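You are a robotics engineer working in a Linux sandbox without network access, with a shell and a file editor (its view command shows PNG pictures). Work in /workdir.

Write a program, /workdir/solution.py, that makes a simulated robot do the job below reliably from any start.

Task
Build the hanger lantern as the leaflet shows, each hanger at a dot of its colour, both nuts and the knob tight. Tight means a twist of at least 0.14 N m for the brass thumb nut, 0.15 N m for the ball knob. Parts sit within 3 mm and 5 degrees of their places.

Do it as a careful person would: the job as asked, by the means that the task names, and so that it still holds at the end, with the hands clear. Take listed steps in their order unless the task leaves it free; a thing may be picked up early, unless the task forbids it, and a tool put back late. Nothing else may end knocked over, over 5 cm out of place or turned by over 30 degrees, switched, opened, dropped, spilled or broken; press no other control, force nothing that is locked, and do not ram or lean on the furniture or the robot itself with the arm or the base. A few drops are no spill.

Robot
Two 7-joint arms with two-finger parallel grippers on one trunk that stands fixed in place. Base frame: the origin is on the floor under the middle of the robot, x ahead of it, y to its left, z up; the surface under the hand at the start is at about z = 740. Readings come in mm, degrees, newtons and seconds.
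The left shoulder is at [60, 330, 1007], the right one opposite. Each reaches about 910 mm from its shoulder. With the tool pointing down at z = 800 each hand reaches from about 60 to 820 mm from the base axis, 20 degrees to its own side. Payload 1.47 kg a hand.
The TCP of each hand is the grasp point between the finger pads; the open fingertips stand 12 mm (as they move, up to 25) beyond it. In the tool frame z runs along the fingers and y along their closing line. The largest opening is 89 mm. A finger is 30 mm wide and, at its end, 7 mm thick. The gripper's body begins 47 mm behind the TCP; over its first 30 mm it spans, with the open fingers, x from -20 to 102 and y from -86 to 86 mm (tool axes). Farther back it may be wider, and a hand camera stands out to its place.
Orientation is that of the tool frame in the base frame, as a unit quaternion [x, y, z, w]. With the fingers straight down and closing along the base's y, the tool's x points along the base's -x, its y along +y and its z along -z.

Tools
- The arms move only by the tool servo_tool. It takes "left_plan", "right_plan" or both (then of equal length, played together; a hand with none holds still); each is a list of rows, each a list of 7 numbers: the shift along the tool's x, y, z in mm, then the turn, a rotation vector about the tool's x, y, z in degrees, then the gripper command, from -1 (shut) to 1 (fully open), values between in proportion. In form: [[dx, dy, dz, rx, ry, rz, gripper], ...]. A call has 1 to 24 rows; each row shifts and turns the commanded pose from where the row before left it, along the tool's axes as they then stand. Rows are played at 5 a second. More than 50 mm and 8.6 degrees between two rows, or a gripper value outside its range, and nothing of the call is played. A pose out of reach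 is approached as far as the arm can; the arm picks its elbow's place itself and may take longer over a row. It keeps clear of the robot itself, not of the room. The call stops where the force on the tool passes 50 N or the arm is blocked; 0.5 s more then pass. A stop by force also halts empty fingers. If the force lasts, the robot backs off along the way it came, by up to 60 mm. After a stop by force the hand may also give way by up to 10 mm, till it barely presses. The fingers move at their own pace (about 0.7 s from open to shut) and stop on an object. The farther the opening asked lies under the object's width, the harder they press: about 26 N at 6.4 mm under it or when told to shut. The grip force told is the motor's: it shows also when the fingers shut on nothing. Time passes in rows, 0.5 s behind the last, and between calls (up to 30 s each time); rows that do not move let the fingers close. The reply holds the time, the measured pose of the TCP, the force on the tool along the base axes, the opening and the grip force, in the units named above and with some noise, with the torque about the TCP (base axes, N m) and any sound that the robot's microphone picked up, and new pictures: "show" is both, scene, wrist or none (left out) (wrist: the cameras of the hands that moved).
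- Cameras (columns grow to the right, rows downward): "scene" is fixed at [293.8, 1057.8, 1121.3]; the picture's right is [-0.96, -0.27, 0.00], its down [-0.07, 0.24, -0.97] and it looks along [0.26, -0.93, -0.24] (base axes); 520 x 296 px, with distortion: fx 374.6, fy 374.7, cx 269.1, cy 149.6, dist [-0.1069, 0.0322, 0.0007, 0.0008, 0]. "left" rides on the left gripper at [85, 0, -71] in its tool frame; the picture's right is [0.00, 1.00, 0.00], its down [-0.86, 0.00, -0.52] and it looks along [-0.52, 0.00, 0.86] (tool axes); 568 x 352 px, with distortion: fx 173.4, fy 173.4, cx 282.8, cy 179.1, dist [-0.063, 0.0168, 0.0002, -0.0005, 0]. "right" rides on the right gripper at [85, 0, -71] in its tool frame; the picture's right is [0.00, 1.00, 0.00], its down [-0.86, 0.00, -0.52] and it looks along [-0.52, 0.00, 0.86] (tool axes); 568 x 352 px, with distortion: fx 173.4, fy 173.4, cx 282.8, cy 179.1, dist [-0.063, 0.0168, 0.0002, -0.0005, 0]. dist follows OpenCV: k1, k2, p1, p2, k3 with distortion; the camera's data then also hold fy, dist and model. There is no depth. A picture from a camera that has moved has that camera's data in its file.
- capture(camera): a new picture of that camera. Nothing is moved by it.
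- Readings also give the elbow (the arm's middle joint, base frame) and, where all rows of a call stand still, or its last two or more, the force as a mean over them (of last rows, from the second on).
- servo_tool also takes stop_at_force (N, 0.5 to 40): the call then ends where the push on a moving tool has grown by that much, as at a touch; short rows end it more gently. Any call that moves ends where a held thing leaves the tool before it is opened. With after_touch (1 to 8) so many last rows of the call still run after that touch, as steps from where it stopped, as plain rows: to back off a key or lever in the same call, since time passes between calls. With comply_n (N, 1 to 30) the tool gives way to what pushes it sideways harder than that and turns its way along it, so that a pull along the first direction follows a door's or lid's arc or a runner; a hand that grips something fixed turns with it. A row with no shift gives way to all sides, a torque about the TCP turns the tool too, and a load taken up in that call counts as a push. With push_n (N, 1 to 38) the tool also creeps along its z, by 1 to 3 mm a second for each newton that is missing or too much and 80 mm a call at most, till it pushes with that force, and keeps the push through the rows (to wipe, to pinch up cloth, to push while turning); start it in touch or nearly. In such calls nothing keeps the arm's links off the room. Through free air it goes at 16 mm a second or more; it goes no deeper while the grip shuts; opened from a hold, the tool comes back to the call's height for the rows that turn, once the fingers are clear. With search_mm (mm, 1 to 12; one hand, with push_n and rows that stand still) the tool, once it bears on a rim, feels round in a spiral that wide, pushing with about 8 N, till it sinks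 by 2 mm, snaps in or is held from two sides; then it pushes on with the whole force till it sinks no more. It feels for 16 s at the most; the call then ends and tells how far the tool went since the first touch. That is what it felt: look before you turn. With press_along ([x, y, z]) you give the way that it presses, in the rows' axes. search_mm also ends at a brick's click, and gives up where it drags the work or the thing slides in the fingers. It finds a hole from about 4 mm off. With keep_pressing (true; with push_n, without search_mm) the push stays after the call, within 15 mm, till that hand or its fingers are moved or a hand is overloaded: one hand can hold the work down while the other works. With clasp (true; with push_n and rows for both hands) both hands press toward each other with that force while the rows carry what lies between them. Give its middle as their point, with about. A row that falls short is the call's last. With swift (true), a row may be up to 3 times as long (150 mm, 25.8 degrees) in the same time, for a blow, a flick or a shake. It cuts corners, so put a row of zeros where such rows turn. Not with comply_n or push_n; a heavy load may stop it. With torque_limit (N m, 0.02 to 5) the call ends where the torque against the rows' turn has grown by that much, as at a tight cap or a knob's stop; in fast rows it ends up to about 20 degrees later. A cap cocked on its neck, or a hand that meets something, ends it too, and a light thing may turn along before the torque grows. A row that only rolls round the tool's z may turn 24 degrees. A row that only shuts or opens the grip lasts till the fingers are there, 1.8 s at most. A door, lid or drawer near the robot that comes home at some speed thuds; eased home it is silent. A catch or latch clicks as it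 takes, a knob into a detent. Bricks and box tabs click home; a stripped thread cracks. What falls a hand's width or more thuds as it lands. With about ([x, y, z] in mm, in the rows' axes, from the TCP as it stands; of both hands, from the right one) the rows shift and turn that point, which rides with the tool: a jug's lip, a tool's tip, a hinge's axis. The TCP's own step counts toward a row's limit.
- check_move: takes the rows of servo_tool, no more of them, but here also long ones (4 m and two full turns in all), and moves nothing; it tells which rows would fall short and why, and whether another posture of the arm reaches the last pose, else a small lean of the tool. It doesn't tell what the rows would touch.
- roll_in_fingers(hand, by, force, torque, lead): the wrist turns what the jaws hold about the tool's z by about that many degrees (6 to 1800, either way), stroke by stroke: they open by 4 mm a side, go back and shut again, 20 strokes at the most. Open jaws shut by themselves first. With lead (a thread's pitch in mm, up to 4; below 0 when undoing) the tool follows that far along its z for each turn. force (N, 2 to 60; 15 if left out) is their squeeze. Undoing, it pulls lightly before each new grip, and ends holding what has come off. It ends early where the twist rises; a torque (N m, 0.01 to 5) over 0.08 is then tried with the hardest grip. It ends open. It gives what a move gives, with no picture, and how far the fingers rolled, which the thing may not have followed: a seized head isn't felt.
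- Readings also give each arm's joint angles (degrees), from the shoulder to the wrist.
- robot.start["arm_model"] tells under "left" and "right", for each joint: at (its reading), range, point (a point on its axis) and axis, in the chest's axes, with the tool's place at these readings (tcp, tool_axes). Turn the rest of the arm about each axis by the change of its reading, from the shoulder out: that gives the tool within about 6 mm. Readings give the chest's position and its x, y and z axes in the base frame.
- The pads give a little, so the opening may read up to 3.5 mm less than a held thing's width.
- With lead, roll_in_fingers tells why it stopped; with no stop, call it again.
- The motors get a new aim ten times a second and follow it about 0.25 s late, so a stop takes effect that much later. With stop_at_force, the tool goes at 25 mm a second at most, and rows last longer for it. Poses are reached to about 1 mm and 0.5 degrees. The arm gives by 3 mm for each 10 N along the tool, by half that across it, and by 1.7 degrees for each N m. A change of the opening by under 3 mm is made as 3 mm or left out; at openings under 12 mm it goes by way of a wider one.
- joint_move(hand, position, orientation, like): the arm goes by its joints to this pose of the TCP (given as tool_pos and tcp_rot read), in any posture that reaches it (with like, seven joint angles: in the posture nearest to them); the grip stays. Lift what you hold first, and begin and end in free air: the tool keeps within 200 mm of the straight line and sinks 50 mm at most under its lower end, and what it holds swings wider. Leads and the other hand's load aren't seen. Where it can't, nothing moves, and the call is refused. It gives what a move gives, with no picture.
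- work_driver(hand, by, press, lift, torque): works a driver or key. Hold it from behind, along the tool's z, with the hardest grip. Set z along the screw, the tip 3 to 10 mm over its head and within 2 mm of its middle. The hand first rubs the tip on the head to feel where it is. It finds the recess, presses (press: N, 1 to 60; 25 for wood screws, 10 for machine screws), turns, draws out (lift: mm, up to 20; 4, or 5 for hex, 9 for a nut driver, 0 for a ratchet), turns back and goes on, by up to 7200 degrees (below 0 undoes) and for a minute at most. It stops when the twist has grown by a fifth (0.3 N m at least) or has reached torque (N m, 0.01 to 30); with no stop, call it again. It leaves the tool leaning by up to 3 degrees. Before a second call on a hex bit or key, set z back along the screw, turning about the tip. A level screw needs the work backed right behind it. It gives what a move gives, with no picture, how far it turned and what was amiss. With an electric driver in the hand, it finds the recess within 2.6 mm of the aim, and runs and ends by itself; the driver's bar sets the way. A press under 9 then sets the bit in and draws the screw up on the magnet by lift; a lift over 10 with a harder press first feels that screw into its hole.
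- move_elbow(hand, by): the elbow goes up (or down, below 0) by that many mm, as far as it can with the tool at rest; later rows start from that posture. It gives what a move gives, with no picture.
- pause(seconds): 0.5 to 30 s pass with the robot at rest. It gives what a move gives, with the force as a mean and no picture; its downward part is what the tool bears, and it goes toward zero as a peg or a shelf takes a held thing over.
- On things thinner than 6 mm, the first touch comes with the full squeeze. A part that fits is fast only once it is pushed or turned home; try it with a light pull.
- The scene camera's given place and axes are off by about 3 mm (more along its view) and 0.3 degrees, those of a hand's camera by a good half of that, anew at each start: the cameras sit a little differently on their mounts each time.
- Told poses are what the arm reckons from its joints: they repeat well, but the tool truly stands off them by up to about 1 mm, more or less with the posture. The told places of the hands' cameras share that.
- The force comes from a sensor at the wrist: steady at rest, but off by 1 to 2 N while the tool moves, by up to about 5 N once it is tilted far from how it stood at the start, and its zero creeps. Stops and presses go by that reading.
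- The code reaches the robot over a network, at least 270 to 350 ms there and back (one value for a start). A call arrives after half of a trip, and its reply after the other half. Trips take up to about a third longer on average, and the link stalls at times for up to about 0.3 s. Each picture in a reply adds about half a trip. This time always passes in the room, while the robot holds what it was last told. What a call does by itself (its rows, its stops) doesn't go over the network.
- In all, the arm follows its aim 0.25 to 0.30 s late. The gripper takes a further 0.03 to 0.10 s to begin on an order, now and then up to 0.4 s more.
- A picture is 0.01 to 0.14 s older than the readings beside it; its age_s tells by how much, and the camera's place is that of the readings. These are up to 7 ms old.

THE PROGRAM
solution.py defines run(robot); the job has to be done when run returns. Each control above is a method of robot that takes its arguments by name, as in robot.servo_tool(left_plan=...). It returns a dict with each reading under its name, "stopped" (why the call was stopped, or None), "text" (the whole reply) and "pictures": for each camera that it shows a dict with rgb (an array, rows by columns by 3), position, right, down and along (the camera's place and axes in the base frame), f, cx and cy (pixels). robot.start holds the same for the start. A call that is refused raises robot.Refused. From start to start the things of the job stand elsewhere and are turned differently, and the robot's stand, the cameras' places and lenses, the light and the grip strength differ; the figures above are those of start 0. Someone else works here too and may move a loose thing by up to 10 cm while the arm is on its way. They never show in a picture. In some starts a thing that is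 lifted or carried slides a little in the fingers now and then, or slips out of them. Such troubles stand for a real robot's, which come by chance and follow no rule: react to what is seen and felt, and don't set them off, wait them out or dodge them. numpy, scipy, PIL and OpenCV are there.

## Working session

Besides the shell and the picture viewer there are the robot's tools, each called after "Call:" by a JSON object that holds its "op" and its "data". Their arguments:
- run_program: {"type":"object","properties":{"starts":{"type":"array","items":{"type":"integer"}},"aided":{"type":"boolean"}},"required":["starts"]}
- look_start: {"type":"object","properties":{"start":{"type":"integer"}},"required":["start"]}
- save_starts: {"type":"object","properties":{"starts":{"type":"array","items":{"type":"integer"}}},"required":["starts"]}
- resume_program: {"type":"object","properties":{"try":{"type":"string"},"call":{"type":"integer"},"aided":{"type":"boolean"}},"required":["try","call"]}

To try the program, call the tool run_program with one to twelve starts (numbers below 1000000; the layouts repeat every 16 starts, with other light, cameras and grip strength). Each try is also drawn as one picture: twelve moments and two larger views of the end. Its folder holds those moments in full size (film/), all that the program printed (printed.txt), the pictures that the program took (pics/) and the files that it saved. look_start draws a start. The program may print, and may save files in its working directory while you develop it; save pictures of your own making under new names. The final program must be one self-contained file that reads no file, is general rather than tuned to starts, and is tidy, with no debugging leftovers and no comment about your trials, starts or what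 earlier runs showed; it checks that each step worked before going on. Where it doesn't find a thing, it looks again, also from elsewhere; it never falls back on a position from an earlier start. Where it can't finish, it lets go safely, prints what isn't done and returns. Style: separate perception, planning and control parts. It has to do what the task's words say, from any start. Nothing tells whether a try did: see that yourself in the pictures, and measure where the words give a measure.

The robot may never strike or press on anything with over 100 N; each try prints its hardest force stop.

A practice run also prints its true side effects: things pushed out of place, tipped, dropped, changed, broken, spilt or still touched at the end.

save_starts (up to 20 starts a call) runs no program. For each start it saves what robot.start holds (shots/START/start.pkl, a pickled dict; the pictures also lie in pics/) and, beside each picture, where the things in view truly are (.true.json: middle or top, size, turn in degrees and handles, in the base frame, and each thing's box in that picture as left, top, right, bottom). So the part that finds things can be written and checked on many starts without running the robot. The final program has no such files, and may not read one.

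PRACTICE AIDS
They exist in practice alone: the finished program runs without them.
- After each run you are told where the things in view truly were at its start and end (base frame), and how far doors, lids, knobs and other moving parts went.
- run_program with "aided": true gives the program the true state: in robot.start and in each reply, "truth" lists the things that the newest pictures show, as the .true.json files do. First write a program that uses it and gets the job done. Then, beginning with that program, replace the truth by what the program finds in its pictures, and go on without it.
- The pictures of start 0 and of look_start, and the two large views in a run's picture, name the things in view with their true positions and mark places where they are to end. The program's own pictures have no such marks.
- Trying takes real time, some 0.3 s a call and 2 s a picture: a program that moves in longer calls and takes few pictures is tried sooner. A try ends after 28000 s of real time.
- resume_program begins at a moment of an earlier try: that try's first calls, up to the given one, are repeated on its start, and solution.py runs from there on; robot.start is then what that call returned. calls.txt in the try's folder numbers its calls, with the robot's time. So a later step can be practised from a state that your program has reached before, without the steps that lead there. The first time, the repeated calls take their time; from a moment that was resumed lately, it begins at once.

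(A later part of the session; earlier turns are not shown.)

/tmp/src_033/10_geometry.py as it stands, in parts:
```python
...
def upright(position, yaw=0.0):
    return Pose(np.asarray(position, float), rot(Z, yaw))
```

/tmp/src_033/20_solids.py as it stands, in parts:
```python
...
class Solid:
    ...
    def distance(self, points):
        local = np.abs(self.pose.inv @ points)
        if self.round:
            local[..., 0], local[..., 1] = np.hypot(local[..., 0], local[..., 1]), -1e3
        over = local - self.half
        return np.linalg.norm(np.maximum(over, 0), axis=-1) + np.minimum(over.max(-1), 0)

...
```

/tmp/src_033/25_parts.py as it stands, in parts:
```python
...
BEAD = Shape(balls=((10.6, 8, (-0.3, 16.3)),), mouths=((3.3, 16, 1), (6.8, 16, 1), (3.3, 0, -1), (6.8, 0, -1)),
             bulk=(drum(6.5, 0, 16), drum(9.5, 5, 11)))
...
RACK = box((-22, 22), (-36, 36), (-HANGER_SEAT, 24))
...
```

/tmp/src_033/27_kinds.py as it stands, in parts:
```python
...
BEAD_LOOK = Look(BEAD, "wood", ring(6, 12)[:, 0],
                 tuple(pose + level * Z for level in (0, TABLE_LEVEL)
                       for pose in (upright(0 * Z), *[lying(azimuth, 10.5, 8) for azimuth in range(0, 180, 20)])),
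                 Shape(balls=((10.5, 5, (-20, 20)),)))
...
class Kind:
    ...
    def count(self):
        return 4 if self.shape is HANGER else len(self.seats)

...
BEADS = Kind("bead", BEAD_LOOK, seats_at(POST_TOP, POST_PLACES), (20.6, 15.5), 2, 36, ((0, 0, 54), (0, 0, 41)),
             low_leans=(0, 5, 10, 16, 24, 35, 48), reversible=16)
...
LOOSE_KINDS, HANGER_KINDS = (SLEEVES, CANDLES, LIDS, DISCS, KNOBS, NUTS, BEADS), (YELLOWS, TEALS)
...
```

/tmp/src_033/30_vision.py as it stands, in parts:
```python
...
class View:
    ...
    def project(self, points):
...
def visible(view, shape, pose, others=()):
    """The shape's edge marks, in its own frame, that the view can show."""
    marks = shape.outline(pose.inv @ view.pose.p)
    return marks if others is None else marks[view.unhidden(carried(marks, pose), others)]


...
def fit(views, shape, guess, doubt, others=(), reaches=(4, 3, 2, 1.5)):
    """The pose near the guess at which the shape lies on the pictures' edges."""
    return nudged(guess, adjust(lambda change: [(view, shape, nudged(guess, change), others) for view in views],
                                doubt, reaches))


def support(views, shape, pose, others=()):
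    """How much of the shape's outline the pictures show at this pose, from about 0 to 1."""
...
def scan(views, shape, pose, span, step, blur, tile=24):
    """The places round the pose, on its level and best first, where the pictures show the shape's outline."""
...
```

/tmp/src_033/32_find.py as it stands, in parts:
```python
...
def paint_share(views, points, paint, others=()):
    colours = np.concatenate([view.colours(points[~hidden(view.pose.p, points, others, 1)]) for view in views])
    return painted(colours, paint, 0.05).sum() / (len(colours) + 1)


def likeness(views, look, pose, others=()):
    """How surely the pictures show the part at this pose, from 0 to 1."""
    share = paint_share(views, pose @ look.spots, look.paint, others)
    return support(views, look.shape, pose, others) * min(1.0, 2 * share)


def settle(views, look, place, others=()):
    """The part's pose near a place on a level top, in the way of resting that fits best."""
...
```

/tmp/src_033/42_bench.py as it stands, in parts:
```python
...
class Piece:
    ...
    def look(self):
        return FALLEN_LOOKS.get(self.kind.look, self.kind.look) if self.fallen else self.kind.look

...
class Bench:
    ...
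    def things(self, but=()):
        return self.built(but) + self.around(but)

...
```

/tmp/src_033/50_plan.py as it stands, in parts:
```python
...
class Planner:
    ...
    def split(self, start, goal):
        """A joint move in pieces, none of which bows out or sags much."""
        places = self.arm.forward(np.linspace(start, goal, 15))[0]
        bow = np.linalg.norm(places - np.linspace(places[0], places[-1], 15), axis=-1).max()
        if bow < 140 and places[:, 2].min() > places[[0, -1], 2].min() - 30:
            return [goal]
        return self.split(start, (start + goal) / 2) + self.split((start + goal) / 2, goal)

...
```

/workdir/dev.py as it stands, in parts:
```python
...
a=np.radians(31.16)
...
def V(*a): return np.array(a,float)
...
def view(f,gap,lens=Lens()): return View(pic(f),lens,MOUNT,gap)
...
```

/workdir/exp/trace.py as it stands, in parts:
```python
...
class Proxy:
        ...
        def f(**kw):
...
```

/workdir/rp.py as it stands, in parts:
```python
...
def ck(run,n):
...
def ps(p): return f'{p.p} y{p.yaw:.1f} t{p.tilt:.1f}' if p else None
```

```bash
cd /workdir; sed -n 1,200p src/50_plan.py
```

```text
def steps_between(start, goal, shift, turn):
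    angle = np.linalg.norm(rotvec(start.R.T @ goal.R))
    return int(max(1, np.ceil(np.linalg.norm(goal.p - start.p) / shift), np.ceil(angle / turn)))


def nearest_on(poses, tool):
    """The pose on the lines from pose to pose that is nearest to the tool."""
    line = [start.toward(goal, share) for start, goal in zip(poses, poses[1:]) for share in np.linspace(0, 1, 11)]
    return min(line, key=lambda pose: np.linalg.norm(pose.p - tool.p) + np.linalg.norm(pose.R - tool.R) * 30)


def backed(tool, distance):
    return tool - distance * tool.R[:, 2]


def stop_before(place, hold, stop):
    """The tool's pose with the held part so far behind, to the right of and over its place."""
    tool = place @ hold.inv
    right = unit(flat(tool.R[:, 1]))
    return tool + np.array([-np.cross(Z, right), right, Z]).T @ stop


def swept(tool, angle, about, axis=Z):
    """The tool's poses as it turns about an axis."""
    return [tool.turned(rot(axis, share * angle), about) for share in (1 / 3, 2 / 3, 1)]


def carries(hanger, hold, gate):
    """Ways for a hanger just lifted from its rack: round the corner into the aisle beside it, and along to the gate."""
    place, middle = hanger.inv @ (gate @ hold).p, upright(37.5 * X)
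    sense = np.sign(place[1])
    for side in (-1, 1):
        for straight, deep in ((25, 30), (35, 20), (45, 10)):
            start, end = upright(side * straight * X), upright(side * np.array([70, -sense * deep, 0]), -90 * sense)
            poses = [middle @ start.toward(end, share) @ middle.inv for share in (0, 1 / 3, 2 / 3, 1)]
            poses.append(poses[-1] + (place[1] - poses[-1].p[1] - 15 * sense) * Y)
            yield [hanger @ pose @ hold.inv for pose in (upright(0 * Z), *poses)]


@dataclass(frozen=True, eq=False)
class Plan:
    """A way of the tool from pose to pose, what it is for, and the joint angles and opening at its first pose."""

    way: list
    aim: object = None
    cost: float = 0.0
    q: np.ndarray = None
    opening: float = 0.0


class Planner:
    """Chooses ways and postures for one arm that keep clear of what is on the bench."""

    JOINT_ROOM, WORK_GAP, TIGHT_GAP, TRANSIT_GAP, EASY = 3.0, 1.2, 6.0, 15.0, 14.0
    MARGINS = (WORK_GAP, -3.0)             # with a part in the hand, a way that grazes something is better than none
    FLIP, LADEN_FLIP = 1.0, 10.0           # what it costs to turn the wrist over on the way to a plan
    SPARE_SPOTS = ((-145, 0, 0), (-130, 120, 0), (-30, 165, 0), (70, 170, 0), (-100, 220, 0), (20, 260, 0))
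    SPARE_BEDS = ((-125, 200, 0), (-135, 130, 15), (-140, 130, 35), (-140, 120, 60), (-150, 40, 90), (-150, -45, 90),
                  (40, 200, 0))

    def __init__(self, arm, bench):
        self.arm, self.bench = arm, bench
        inward = -10 * np.sign(arm.shoulder[1])
        rest = Pose(arm.shoulder + 330 * heading(inward) + 125 * Z, lean(inward, 10))
        self.home = Plan([rest], q=arm.postures(rest.p, rest.R)[0][0])
        self.chance = np.random.default_rng(0)

    def stay(self, plan):
        """Tells the bench that the arm stays where the plan ends while the other one works."""
        girth = self.arm.GIRTH
        links = [drum(girth, z - girth, z + girth, at=(x, y)) for x, y, z in self.arm.links(self.end_of(plan))]
        self.bench.parked[self.arm] = links + [solid.at(plan.way[-1]) for solid in gripper(plan.opening)]

    def end_of(self, plan):
        return self.arm.inverse(plan.way[-1].p, plan.way[-1].R, plan.q)[0]

    def gaps(self, q, bodies, solids):
        """For each posture and solid, how near the arm or one of the bodies that ride on the tool comes."""
        places, axes = self.arm.forward(q)[:2]
        links = self.arm.links(q)
        middles = places[:, None] + np.array([body.pose.p for body in bodies]) @ axes.swapaxes(1, 2)
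        sizes = np.array([np.linalg.norm(body.half) for body in bodies])
        skins = [body.skin(np.clip(body.half.max() / 4.2, 5, 12)) for body in bodies]
        gaps = np.empty((len(q), len(solids)))
        for gap, solid in zip(gaps.T, solids):
            gap[:] = np.minimum(solid.distance(links).min(1) - self.arm.GIRTH, 2 * self.TRANSIT_GAP)
            for body, skin, near in zip(bodies, skins, (solid.distance(middles) - sizes < self.TRANSIT_GAP).T):
                if not near.any():
                    continue
                if body.round and solid.round and 3 * solid.half[0] < body.half[0]:
                    distances = body.distance((solid.skin(6) - places[near, None]) @ axes[near])
                else:
                    distances = solid.distance(places[near, None] + skin @ axes[near].swapaxes(1, 2))
                gap[near] = np.minimum(gap[near], distances.min(1))
        return gaps

    def follow(self, ways):
        """Joint angles along the ways, in each posture that reaches; whose way each is; and each sample's leg."""
        poses, legs = [[way[0] for way in ways]], [0]
        for leg in range(1, len(ways[0])):
            count = max(steps_between(way[leg - 1], way[leg], 14, 8) for way in ways)
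            poses += [[way[leg - 1].toward(way[leg], (i + 1) / count) for way in ways] for i in range(count)]
            legs += [leg] * count
        places, axes = (np.array([[getattr(pose, part) for pose in row] for row in poses]) for part in "pR")
        q, reached = self.arm.postures(places[0], axes[0])
        track, whose = q[reached][None], np.nonzero(reached)[0]
        for place, facing in zip(places[1:], axes[1:]):
            if len(whose):
                q, reached = self.arm.inverse(place[whose], facing[whose], track[-1], rounds=6)
                track, whose = np.concatenate([track, q[None]])[:, reached], whose[reached]
        return track, whose, np.array(legs)

    def rank(self, plans, near, opening, but=(), load=(), laden=0, margin=WORK_GAP):
        """Those of the plans that the arm can follow clear of things, the easiest first.

        The load has to be clear as well, up to the pose that is numbered by laden. After setbacks, room counts for
        more and chance has a say, so that what has failed is not tried over and over.
        """
        if not plans:
            return []
        track, whose, legs = self.follow([plan.way for plan in plans])
        room = self.arm.room(track).min(0, initial=25)
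        strain = 0.3 * (25 - room) + 0.015 * np.abs(track[0] - near).sum(-1) + 0.03 * np.abs(track[..., 4]).max(0)
        strain += (self.LADEN_FLIP if load else self.FLIP) * (track[0, :, 5] * near[5] < 0)
        best = list({whose[i]: i for i in np.argsort(-strain) if room[i] > self.JOINT_ROOM}.values())
        if not best:
            return []
        solids = self.bench.obstacles(self.arm, but)
        gaps = np.hstack([
            self.gaps(part[:, best].reshape(-1, 7), bodies, solids).reshape(len(part), len(best), -1).min(0)
            for part, bodies in ((track, gripper(opening)), (track[legs <= laden], load)) if bodies])
        costs = strain[best] + (np.maximum(9 - gaps, 0) ** 2).sum(-1) * (0.1 + 0.2 * min(self.bench.setbacks, 2))
        costs += 3 * max(self.bench.setbacks - 1, 0) * self.chance.uniform(-1, 1, len(best))
        return sorted([replace(plans[whose[i]], cost=plans[whose[i]].cost + cost, q=track[0, i], opening=opening)
                       for i, cost, gap in zip(best, costs, gaps.min(-1)) if gap >= margin], key=lambda plan: plan.cost)

    def route(self, start, goal, opening, load):
        """The postures to pass through by joint moves from the start to the goal, or None."""
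        bodies, solids, both = gripper(opening) + load, self.bench.obstacles(self.arm), np.array([start, goal])
        ends, end_gaps = self.arm.forward(both)[0], self.gaps(both, bodies, solids)
        end_gaps = np.minimum(end_gaps, np.maximum(end_gaps.min(-1, keepdims=True), self.WORK_GAP))

        def clear(gap, q):
            away = np.linalg.norm(self.arm.forward(q)[0][:, None] - ends, axis=-1, keepdims=True)
            needed = np.minimum(gap, (end_gaps - 1.5 + 0.2 * np.maximum(away - 30, 0)).min(1))
            return (self.gaps(q, bodies, solids) >= needed).all(-1)

        usual = [self.home.q, *self.withdrawn(start), *self.withdrawn(goal)]
        path = self.shortest([start, goal, *usual], partial(clear, self.TRANSIT_GAP))
        if not path and load:
            explored = self.explore(start, goal, partial(clear, self.TIGHT_GAP + 3))
            path = self.shortest([start, goal, *explored], partial(clear, self.TIGHT_GAP))
        return [q for a, b in zip(path, path[1:]) for q in self.split(a, b)] if path else None

    @staticmethod
    def shortest(nodes, clear):
        """The quickest chain of clear joint moves from the first of the postures to the second; empty if none is."""
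        nodes = np.array(nodes)
        effort = (np.abs(nodes[:, None] - nodes)[..., :6].max(-1) + 25) * (1 - np.eye(len(nodes)))

        def free(a, b):
            q = np.linspace(a, b, int(np.abs(b - a).max() / 1.2) + 2)
            return clear(q[::7]).all() and clear(q).all()

        queue, done = [(0.0, 0.0, [0])], set()
        while queue:
            _, spent, path = heapq.heappop(queue)
            if path[-1] not in done and (len(path) == 1 or free(*nodes[path[-2:]])):
                if path[-1] == 1:
                    return list(nodes[path])
                done.add(path[-1])
                for node, total in enumerate(spent + effort[path[-1]]):
                    heapq.heappush(queue, (total + effort[node, 1], total, path + [node]))
        return []

    def explore(self, start, goal, clear, rounds=60, shoots=16, samples=12):
        """Postures on some way from the start to the goal: a tree of short moves grows from each till they meet."""
        chance, sweep = np.random.default_rng(0), np.array([1, 1, 1, 0.8, 0.5, 0.5, 0.3])
        trees = [[start]], [[goal]]
        for turn in range(rounds):
            tree, other = trees[turn % 2], trees[1 - turn % 2]
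            tips, marks = (np.array([branch[-1] for branch in branches]) for branches in (tree, other))
            facing = np.argsort(np.linalg.norm((marks[:, None] - tips) * sweep, axis=-1).min(1))[:4]
            roots = tips[(len(tips) * chance.uniform(size=shoots) ** 0.5).astype(int)]
            tools, axes = self.arm.forward(roots)[:2]
            turns = Rotation.from_rotvec(chance.normal(0, 20, (shoots, 3)), degrees=True).as_matrix()
            places = tools + chance.normal((0, 0, 40), 60, (shoots, 3))
            aims = np.concatenate([marks[facing], self.arm.inverse(places, turns @ axes, roots, rounds=4)[0]])
            parents = np.linalg.norm((aims[:, None] - tips) * sweep, axis=-1).argmin(1)
            moves = aims - tips[parents]
            shares = np.minimum(1.3 * samples / (np.abs(moves * sweep).max(-1) + 1e-9), 1)
            q = np.linspace(tips[parents], tips[parents] + shares[:, None] * moves, samples + 1, axis=1)[:, 1:]
            good = clear(q.reshape(-1, 7)).reshape(-1, samples) & (self.arm.room(q) > self.JOINT_ROOM)
            for shoot, (parent, length) in enumerate(zip(parents, good.cumprod(1).sum(1))):
                if shoot < len(facing) and length == samples and shares[shoot] == 1:
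                    return tree[parent][1:] + other[facing[shoot]][1:]
                if length > 2:
                    tree.append(tree[parent] + [q[shoot, length - 1]])
```

```bash
cd /workdir; cat > sv.py <<'E'
from rp import *
def survey(run):
    n=sorted(int(f.split('_')[-1][:-4]) for f in glob.glob(f'runs/{run}/ck_*.pkl'))[1]
    j=ck(run,n);log=open(f'runs/{run}/log.txt').read()
    L=[s for c,s in re.findall(r'#(\d+) \d+s look (\w+)',log) if int(c)<=n]
    F={s:[f for f in sorted(glob.glob(f'runs/{run}/pics/*_{s}.png'),key=lambda x:int(x.split('/')[-1].split('_')[0])) if '/000_' not in f][:L.count(s)] for s in('left','right')}
    lv=[view(f,0,j.left.lens) for f in F['left'][-4:]]
    rv=[view(f,g,j.right.lens) for f,g in zip(F['right'][-4:],(88.7,88.7,25,25))]
    return j,lv,rv
E
cat > t65.py <<'E'
from sv import *
for run,true in (('034_start84',(571,351)),('034_start70',(852,120))):
    j,lv,rv=survey(run);b=j.bench
    b.pieces=[p for p in b.pieces if p.kind not in (BEADS,*HANGER_KINDS)];b.slots=[]
    oth=b.things([RACK]);look=BEAD_LOOK;mid=b.site@[-10,250,0]
    peaks=scan(lv,look.sketch,upright(look.lies[0].p)+mid,(250,320),3,1.2)
    k=0
    for s,p in peaks[:400]:
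        ps_=paint_share(lv,p@look.spots,look.paint);hit=np.linalg.norm(p.p[:2]-true)<15
        free=all(so.distance(p@look.spots.mean(0))>4 for so in oth)
        if ps_>.3 and free: k+=1
        if hit or (ps_>.3 and free and k<9):
            q=settle(lv,look,p.p-look.lies[0].p,oth)
            print(k,f'{s:.2f}',p.p,f'{ps_:.2f}',free,'HIT'*hit,ps(q),f'{likeness(lv,look,q,oth):.2f}')
    ims=[]
    for v in lv:
        c=v.project(V(*true,757)[None])[0];ims.append(cv2.warpAffine(v.rgb[...,::-1].astype(np.uint8),np.array([[4,0,120-4*c[0]],[0,4,120-4*c[1]]]),(240,240),flags=cv2.INTER_CUBIC))
    cv2.imwrite(f'/tmp/{run}.png',np.hstack(ims))
cv2.imwrite('v/a.png',np.vstack([cv2.imread(f'/tmp/{r}.png') for r in('034_start84','034_start70')]))
E
python t65.py
```

```text
Traceback (most recent call last):
  File "/workdir/t65.py", line 14, in <module>
    print(k,f'{s:.2f}',p.p,f'{ps_:.2f}',free,'HIT'*hit,ps(q),f'{likeness(lv,look,q,oth):.2f}')
                                             ~~~~~^~~~
TypeError: can't multiply sequence by non-int of type 'numpy.bool'
```

```bash
cd /workdir; sed -i "s/'HIT'\*hit/'HIT'*bool(hit)/" t65.py; python t65.py
```

```text
1 0.38 [500.11 200.14 747.34] 0.97 True  [495.76 205.85 755.98] y124.1 t90.0 0.56
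2 0.36 [569.11 350.14 747.34] 0.97 True HIT [571.31 346.48 751.99] y109.1 t90.0 0.24
3 0.24 [797.11  38.14 747.34] 0.91 True  [814.36  28.59 757.35] y-1.5 t90.0 0.00
4 0.23 [788.11  44.14 747.34] 0.91 True  [808.2   33.54 759.14] y-10.2 t90.0 0.00
5 0.22 [839.11 140.14 747.34] 0.95 True  [848.03 144.34 747.78] y61.9 t90.0 0.30
6 0.20 [773.11  32.14 747.34] 0.91 True  [774.49  35.73 747.09] y-0.0 t0.0 0.08
7 0.18 [809.11  53.14 747.34] 0.91 True  [800.33  49.5  757.84] y-108.0 t90.0 0.00
8 0.17 [686.11 530.14 747.34] 0.95 True  [680.21 530.4  745.21] y-164.0 t90.0 0.22
1 0.30 [506.14  60.07 749.34] 0.74 True  [501.75  65.2  758.08] y116.5 t90.0 0.47
2 0.25 [ 800.14 -110.93  749.34] 0.91 True  [ 794.06 -100.    758.5 ] y100.5 t90.0 0.00
3 0.21 [ 776.14 -116.93  749.34] 0.91 True  [ 782.7  -125.95  753.59] y79.6 t90.0 0.03
4 0.20 [794.14 -80.93 749.34] 0.91 True  [804.44 -87.26 750.91] y16.7 t90.0 0.17
5 0.19 [689.14 384.07 749.34] 0.95 True  [682.31 381.29 750.75] y0.0 t0.0 0.15
6 0.19 [887.14 366.07 749.34] 0.48 True  [878.11 363.67 762.4 ] y112.0 t90.0 0.03
7 0.19 [812.14 -95.93 749.34] 0.91 True  [ 795.33 -101.04  757.56] y105.0 t90.0 0.00
8 0.19 [842.14  -8.93 749.34] 0.97 True  [835.81 -14.19 753.73] y48.1 t90.0 0.27
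10 0.16 [851.14 120.07 749.34] 0.66 True HIT [851.8  119.85 741.55] y0.0 t0.0 0.32
```

View /workdir/v/a.png

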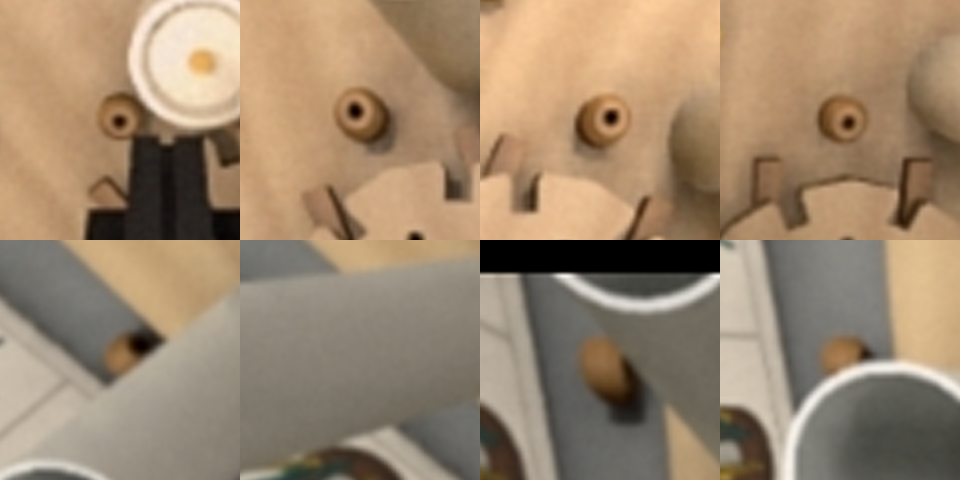

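```bash
cd /workdir; cat > t66.py <<'E'
from sv import *
j,lv,rv=survey('034_start84');b=j.bench
b.pieces=[p for p in b.pieces if p.kind not in (BEADS,*HANGER_KINDS)];b.slots=[]
oth=b.things([RACK]);look=BEAD_LOOK;place=V(569.11,350.14,747.34)
for lie in look.lies[:4]+look.lies[10:12]:
    for s,p in scan(lv,look.shape,lie+place,12,1.5,.6,tile=16)[:2]:
        q=fit(lv,BEAD,p,look.doubt,oth);print(f'{s:.2f}',ps(p),'->',ps(q),f'{support(lv,BEAD,q,oth):.2f} {support(lv,BEAD,q):.2f}',[len(visible(v,BEAD,q,oth)) for v in lv],[round(support([v],BEAD,q,oth),2) for v in lv])
for p in b.pieces: print(p.kind.name,ps(p.pose))
E
python t66.py; grep -n -A12 'TRUE\|truly' runs/034_start84/printed.txt | head -30; ls runs/034_start84 | grep -v ck_
```

```text
0.30 [569.86 350.89 747.34] y0.0 t0.0 -> [569.84 350.13 747.93] y0.0 t0.0 0.37 0.37 [44, 67, 67, 67] [np.float64(0.3), np.float64(0.31), np.float64(0.33), np.float64(0.34)]
0.31 [563.36 349.39 757.84] y0.0 t90.0 -> [562.94 350.35 756.27] y-0.2 t90.0 0.34 0.34 [8, 15, 57, 57] [np.float64(0.23), np.float64(0.22), np.float64(0.25), np.float64(0.32)]
0.37 [563.84 348.15 757.84] y20.0 t90.0 -> [562.02 347.93 753.1 ] y-159.6 t90.0 0.35 0.35 [9, 14, 58, 16] [np.float64(0.23), np.float64(0.13), np.float64(0.29), np.float64(0.33)]
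0.32 [565.23 345.75 757.84] y40.0 t90.0 -> [562.56 345.2  751.66] y-139.8 t90.0 0.29 0.30 [48, 14, 58, 14] [np.float64(0.17), np.float64(0.17), np.float64(0.29), np.float64(0.26)]
0.19 [568.36 350.89 738.34] y0.0 t0.0 -> [568.62 350.94 743.83] y-0.0 t0.0 0.30 0.30 [41, 67, 67, 67] [np.float64(0.19), np.float64(0.22), np.float64(0.28), np.float64(0.33)]
0.34 [561.86 350.89 748.84] y0.0 t90.0 -> [561.54 351.09 750.19] y-179.9 t90.0 0.35 0.35 [9, 15, 57, 57] [np.float64(0.24), np.float64(0.2), np.float64(0.29), np.float64(0.31)]
sleeve [818.28 297.61 746.98] y-0.0 t0.0
candle [517.1  335.6  747.37] y-0.0 t0.0
lid [742.04 452.06 747.64] y-0.0 t0.6
disc [566.76 452.07 756.61] y-0.1 t0.3
knob [697.07 268.11 747.88] y-0.0 t0.0
nut [562.61 253.26 748.2 ] y0.0 t0.0
nut [636.53 313.22 747.58] y-0.0 t0.0
calls.txt
film
film.png
log.txt
pics
printed.txt
solution.py
```

```bash
cd /workdir; grep -n 'class Trouble' -A14 src/*.py; sed -n 200,260p src/50_plan.py; cat src/40_kin.py
```

```text
src/10_geometry.py:20:class Trouble(Exception):
src/10_geometry.py-21-    """A step did not go as it should."""
src/10_geometry.py-22-
src/10_geometry.py-23-
src/10_geometry.py-24-class Slipped(Trouble):
src/10_geometry.py-25-    """A held part has left the fingers."""
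src/10_geometry.py-26-
src/10_geometry.py-27-
src/10_geometry.py-28-class OutOfReach(Trouble):
src/10_geometry.py-29-    """An arm could not follow a line to its end."""
src/10_geometry.py-30-
src/10_geometry.py-31-
src/10_geometry.py-32-# ======================================================================================================
src/10_geometry.py-33-# Geometry
src/10_geometry.py-34-# ======================================================================================================
                    tree.append(tree[parent] + [q[shoot, length - 1]])
        return []

    def split(self, start, goal):
        """A joint move in pieces, none of which bows out or sags much."""
        places = self.arm.forward(np.linspace(start, goal, 15))[0]
        bow = np.linalg.norm(places - np.linspace(places[0], places[-1], 15), axis=-1).max()
        if bow < 140 and places[:, 2].min() > places[[0, -1], 2].min() - 30:
            return [goal]
        return self.split(start, (start + goal) / 2) + self.split((start + goal) / 2, goal)

    def withdrawn(self, q):
        """Postures like this one that are higher, nearer to the shoulder or farther from the lantern."""
        tool = self.arm.pose(q)
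        inward, outward = unit(flat(self.arm.shoulder - tool.p)), unit(flat(tool.p - self.bench.lantern.p))
        places = np.array([tool.p + up * Z + back * inward + out * outward for up, back, out in (
            (40, 0, 0), (110, 0, 0), (10, 70, 0), (60, 70, 0), (130, 70, 0), (60, 170, 0), (200, 30, 0), (220, 160, 0),
            (320, 90, 0), (10, 0, 60), (120, 0, 80), (260, 40, 90))])
        found, reached = self.arm.inverse(places, tool.R[None], np.tile(q, (len(places), 1)))
        return found[reached & (self.arm.room(found) > self.JOINT_ROOM)]

    def looks(self, point, rays, distance, near, opening, but=()):
        """Poses from which the camera sees the point along one of the rays, above the picture's middle."""
        plans, screens = [], [solid for solid in self.bench.things(but) if solid.distance(point) > 5]
        for ray in rays:
            eye = point - distance * ray
            if not hidden(eye, point[None], screens, 3)[0]:
                plans += [Plan([Pose(eye, pointing(ray) @ rot(Z, roll) @ rot(X, -12)) @ MOUNT.inv], ray)
                          for roll in range(0, 360, 20)]
        return self.rank(plans, near, opening, margin=self.TRANSIT_GAP)

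    def picking(self, piece, seat):
        """Ways to take the piece in a grip with which it can also be set in its seat, or stood up if it has fallen.

        Their aim is the piece's pose and the tool's pose in that frame.
        """
        kind, found = piece.kind, []
        manners = product([0], kind.leans) if piece.standing else product((0, 2.5), kind.low_leans)
        for order, (shallow, tilt) in enumerate(manners):
            plans = [Plan([backed(frame @ grip, kind.clear), frame @ grip, frame @ grip + LIFT * Z], (frame, grip))
                     for frame, grip in piece.fitting_grips(tilt, shallow)]
            for pick in self.rank(plans, self.home.q, kind.width + OPEN_BY, but=[piece])[:4]:
                frame, grip = pick.aim
                onward = (self.standing(piece, grip.inv, pick.q) if piece.fallen
                          else self.placing(piece, frame + LIFT * Z, grip.inv, seat, pick.q))
                found += [replace(pick, cost=pick.cost + place.cost + 2 * order) for place in onward[:1]]
            if any(plan.cost < self.EASY + 4 * order for plan in found):
                break
        return sorted(found, key=lambda plan: plan.cost)

    def standing(self, piece, hold, near, margin=WORK_GAP):
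        """Ways to stand up a held piece that had fallen: a hanger in a rack, anything else on the board or table.

        One that was upside down is only laid on its side. Their aim is the piece's pose once it touches down.
        """
        kind, bench = piece.kind, self.bench
        if kind in HANGER_KINDS:
            by_end = (hold.inv @ (fingertip(kind.width) * Z))[2] > kind.floor - 10
            tools = [slot @ hold.inv for slot in bench.free_slots() if by_end]
            return self.setting(piece, hold, tools, kind.entry + 4, near, margin)
        if abs(hold.R[1, 2]) > 0.3:


# ======================================================================================================
# Planning
# ======================================================================================================

class Kinematics:
    """One arm's joints. All methods take any number of leading axes."""

    STRAIGHT, FOLDED, GIRTH = 23.0, 162.0, 60.0
    SEEDS = np.array([[0, 10, 0, 100, *wrist] for wrist in
                      ((0, 60, 0), (-90, 60, 110), (90, 60, -110), (0, -50, 0), (60, -70, -40), (-60, -70, 40))], float)

    def __init__(self, start, side):
        model = start["arm_model"][side]
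        chest = Pose(np.array(start["chest position"], float), np.array(start["chest axes"], float).T)
        self.zero = np.array(model["at"], float)
        self.limits = np.array(model["range"], float)
        self.points = chest @ model["point"]
        self.axes = unit(np.array(model["axis"]) @ chest.R.T)
        self.tool = chest @ Pose(np.array(model["tcp"], float), np.array(model["tool_axes"], float).T)
        self.cross = np.cross(np.eye(3), self.axes[:, None])
        self.shoulder = self.points[0]

    def forward(self, q):
        """Tool position and axes, and a point on each joint's axis with its direction."""
        angles = np.radians(q - self.zero)[..., None, None]
        turns = np.eye(3) + np.sin(angles) * self.cross + (1 - np.cos(angles)) * (self.cross @ self.cross)
        turn, shift = np.broadcast_to(np.eye(3), q.shape[:-1] + (3, 3)), np.zeros(3)
        points, axes = [], []
        for joint in range(7):
            points.append(turn @ self.points[joint] + shift)
            axes.append(turn @ self.axes[joint])
            turn = turn @ turns[..., joint, :, :]
            shift = points[-1] - turn @ self.points[joint]
        return turn @ self.tool.p + shift, turn @ self.tool.R, np.stack(points, -2), np.stack(axes, -2)

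    def pose(self, q):
        return Pose(*self.forward(np.asarray(q, float))[:2])

    def inverse(self, position, axes, seed, rounds=30):
        """Joint angles near the seed, with its upper-arm roll, and whether they reach the pose."""
        q = np.array(seed, float)
        for _ in range(rounds):
            at, facing, points, joints = self.forward(q)
            twist = rotvec((axes @ facing.swapaxes(-1, -2)).reshape(-1, 3, 3)).reshape(at.shape)
            error = np.concatenate([position - at, 200 * np.radians(twist)], -1)
            jacobian = np.concatenate([np.cross(joints, at[..., None, :] - points), 200 * joints], -1)
            jacobian[..., 2, :] = 0
            normal = jacobian.swapaxes(-1, -2) @ jacobian + 9 * np.eye(6)
            step = np.degrees(jacobian @ np.linalg.solve(normal, error[..., None]))[..., 0]
            q += step * np.minimum(1, 25 / (np.abs(step).max(-1, keepdims=True) + 1e-9))
            q[..., 3] = np.maximum(q[..., 3], self.STRAIGHT + 1)
        q[..., [4, 6]] = wrap(q[..., [4, 6]])
        return q, np.linalg.norm(error, axis=-1) < 0.5

    def postures(self, position, axes):
        """Elbow-up joint angles for each of the wrist's ways of reaching the poses."""
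        seeds = np.broadcast_to(self.SEEDS, position.shape[:-1] + self.SEEDS.shape).copy()
        wrist = position - 247 * axes[..., 2] - self.shoulder
        seeds[..., 0] = self.axes[0, 2] * np.degrees(np.arctan2(wrist[..., 1], wrist[..., 0]))[..., None]
        return self.inverse(position[..., None, :], axes[..., None, :, :], seeds)

    def room(self, q):
        """How far the joints are from their ends, a stretched or folded elbow and a straight wrist."""
        ends = np.minimum(q - self.limits[:, 0], self.limits[:, 1] - q).min(-1)
        return np.minimum.reduce([ends, q[..., 3] - self.STRAIGHT, self.FOLDED - q[..., 3], np.abs(q[..., 5]) + 5])

    def links(self, q):
        """The middles of balls that cover the arm from the shoulder to the flange."""
        _, facing, points, axes = self.forward(q)
        shoulder, top, elbow, wrist, flange = (points[..., joint, :] for joint in (1, 2, 3, 4, 6))
        corner = wrist + axes[..., 4, :] * ((elbow - wrist) * axes[..., 4, :]).sum(-1, keepdims=True)
        forearm = [corner + share * (wrist - corner) for share in np.linspace(0, 1, 7)]
        return np.stack([(shoulder + top) / 2, top, elbow, elbow - 65 * axes[..., 3, :], *forearm,
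                         flange - 55 * facing[..., 2]], -2)
```

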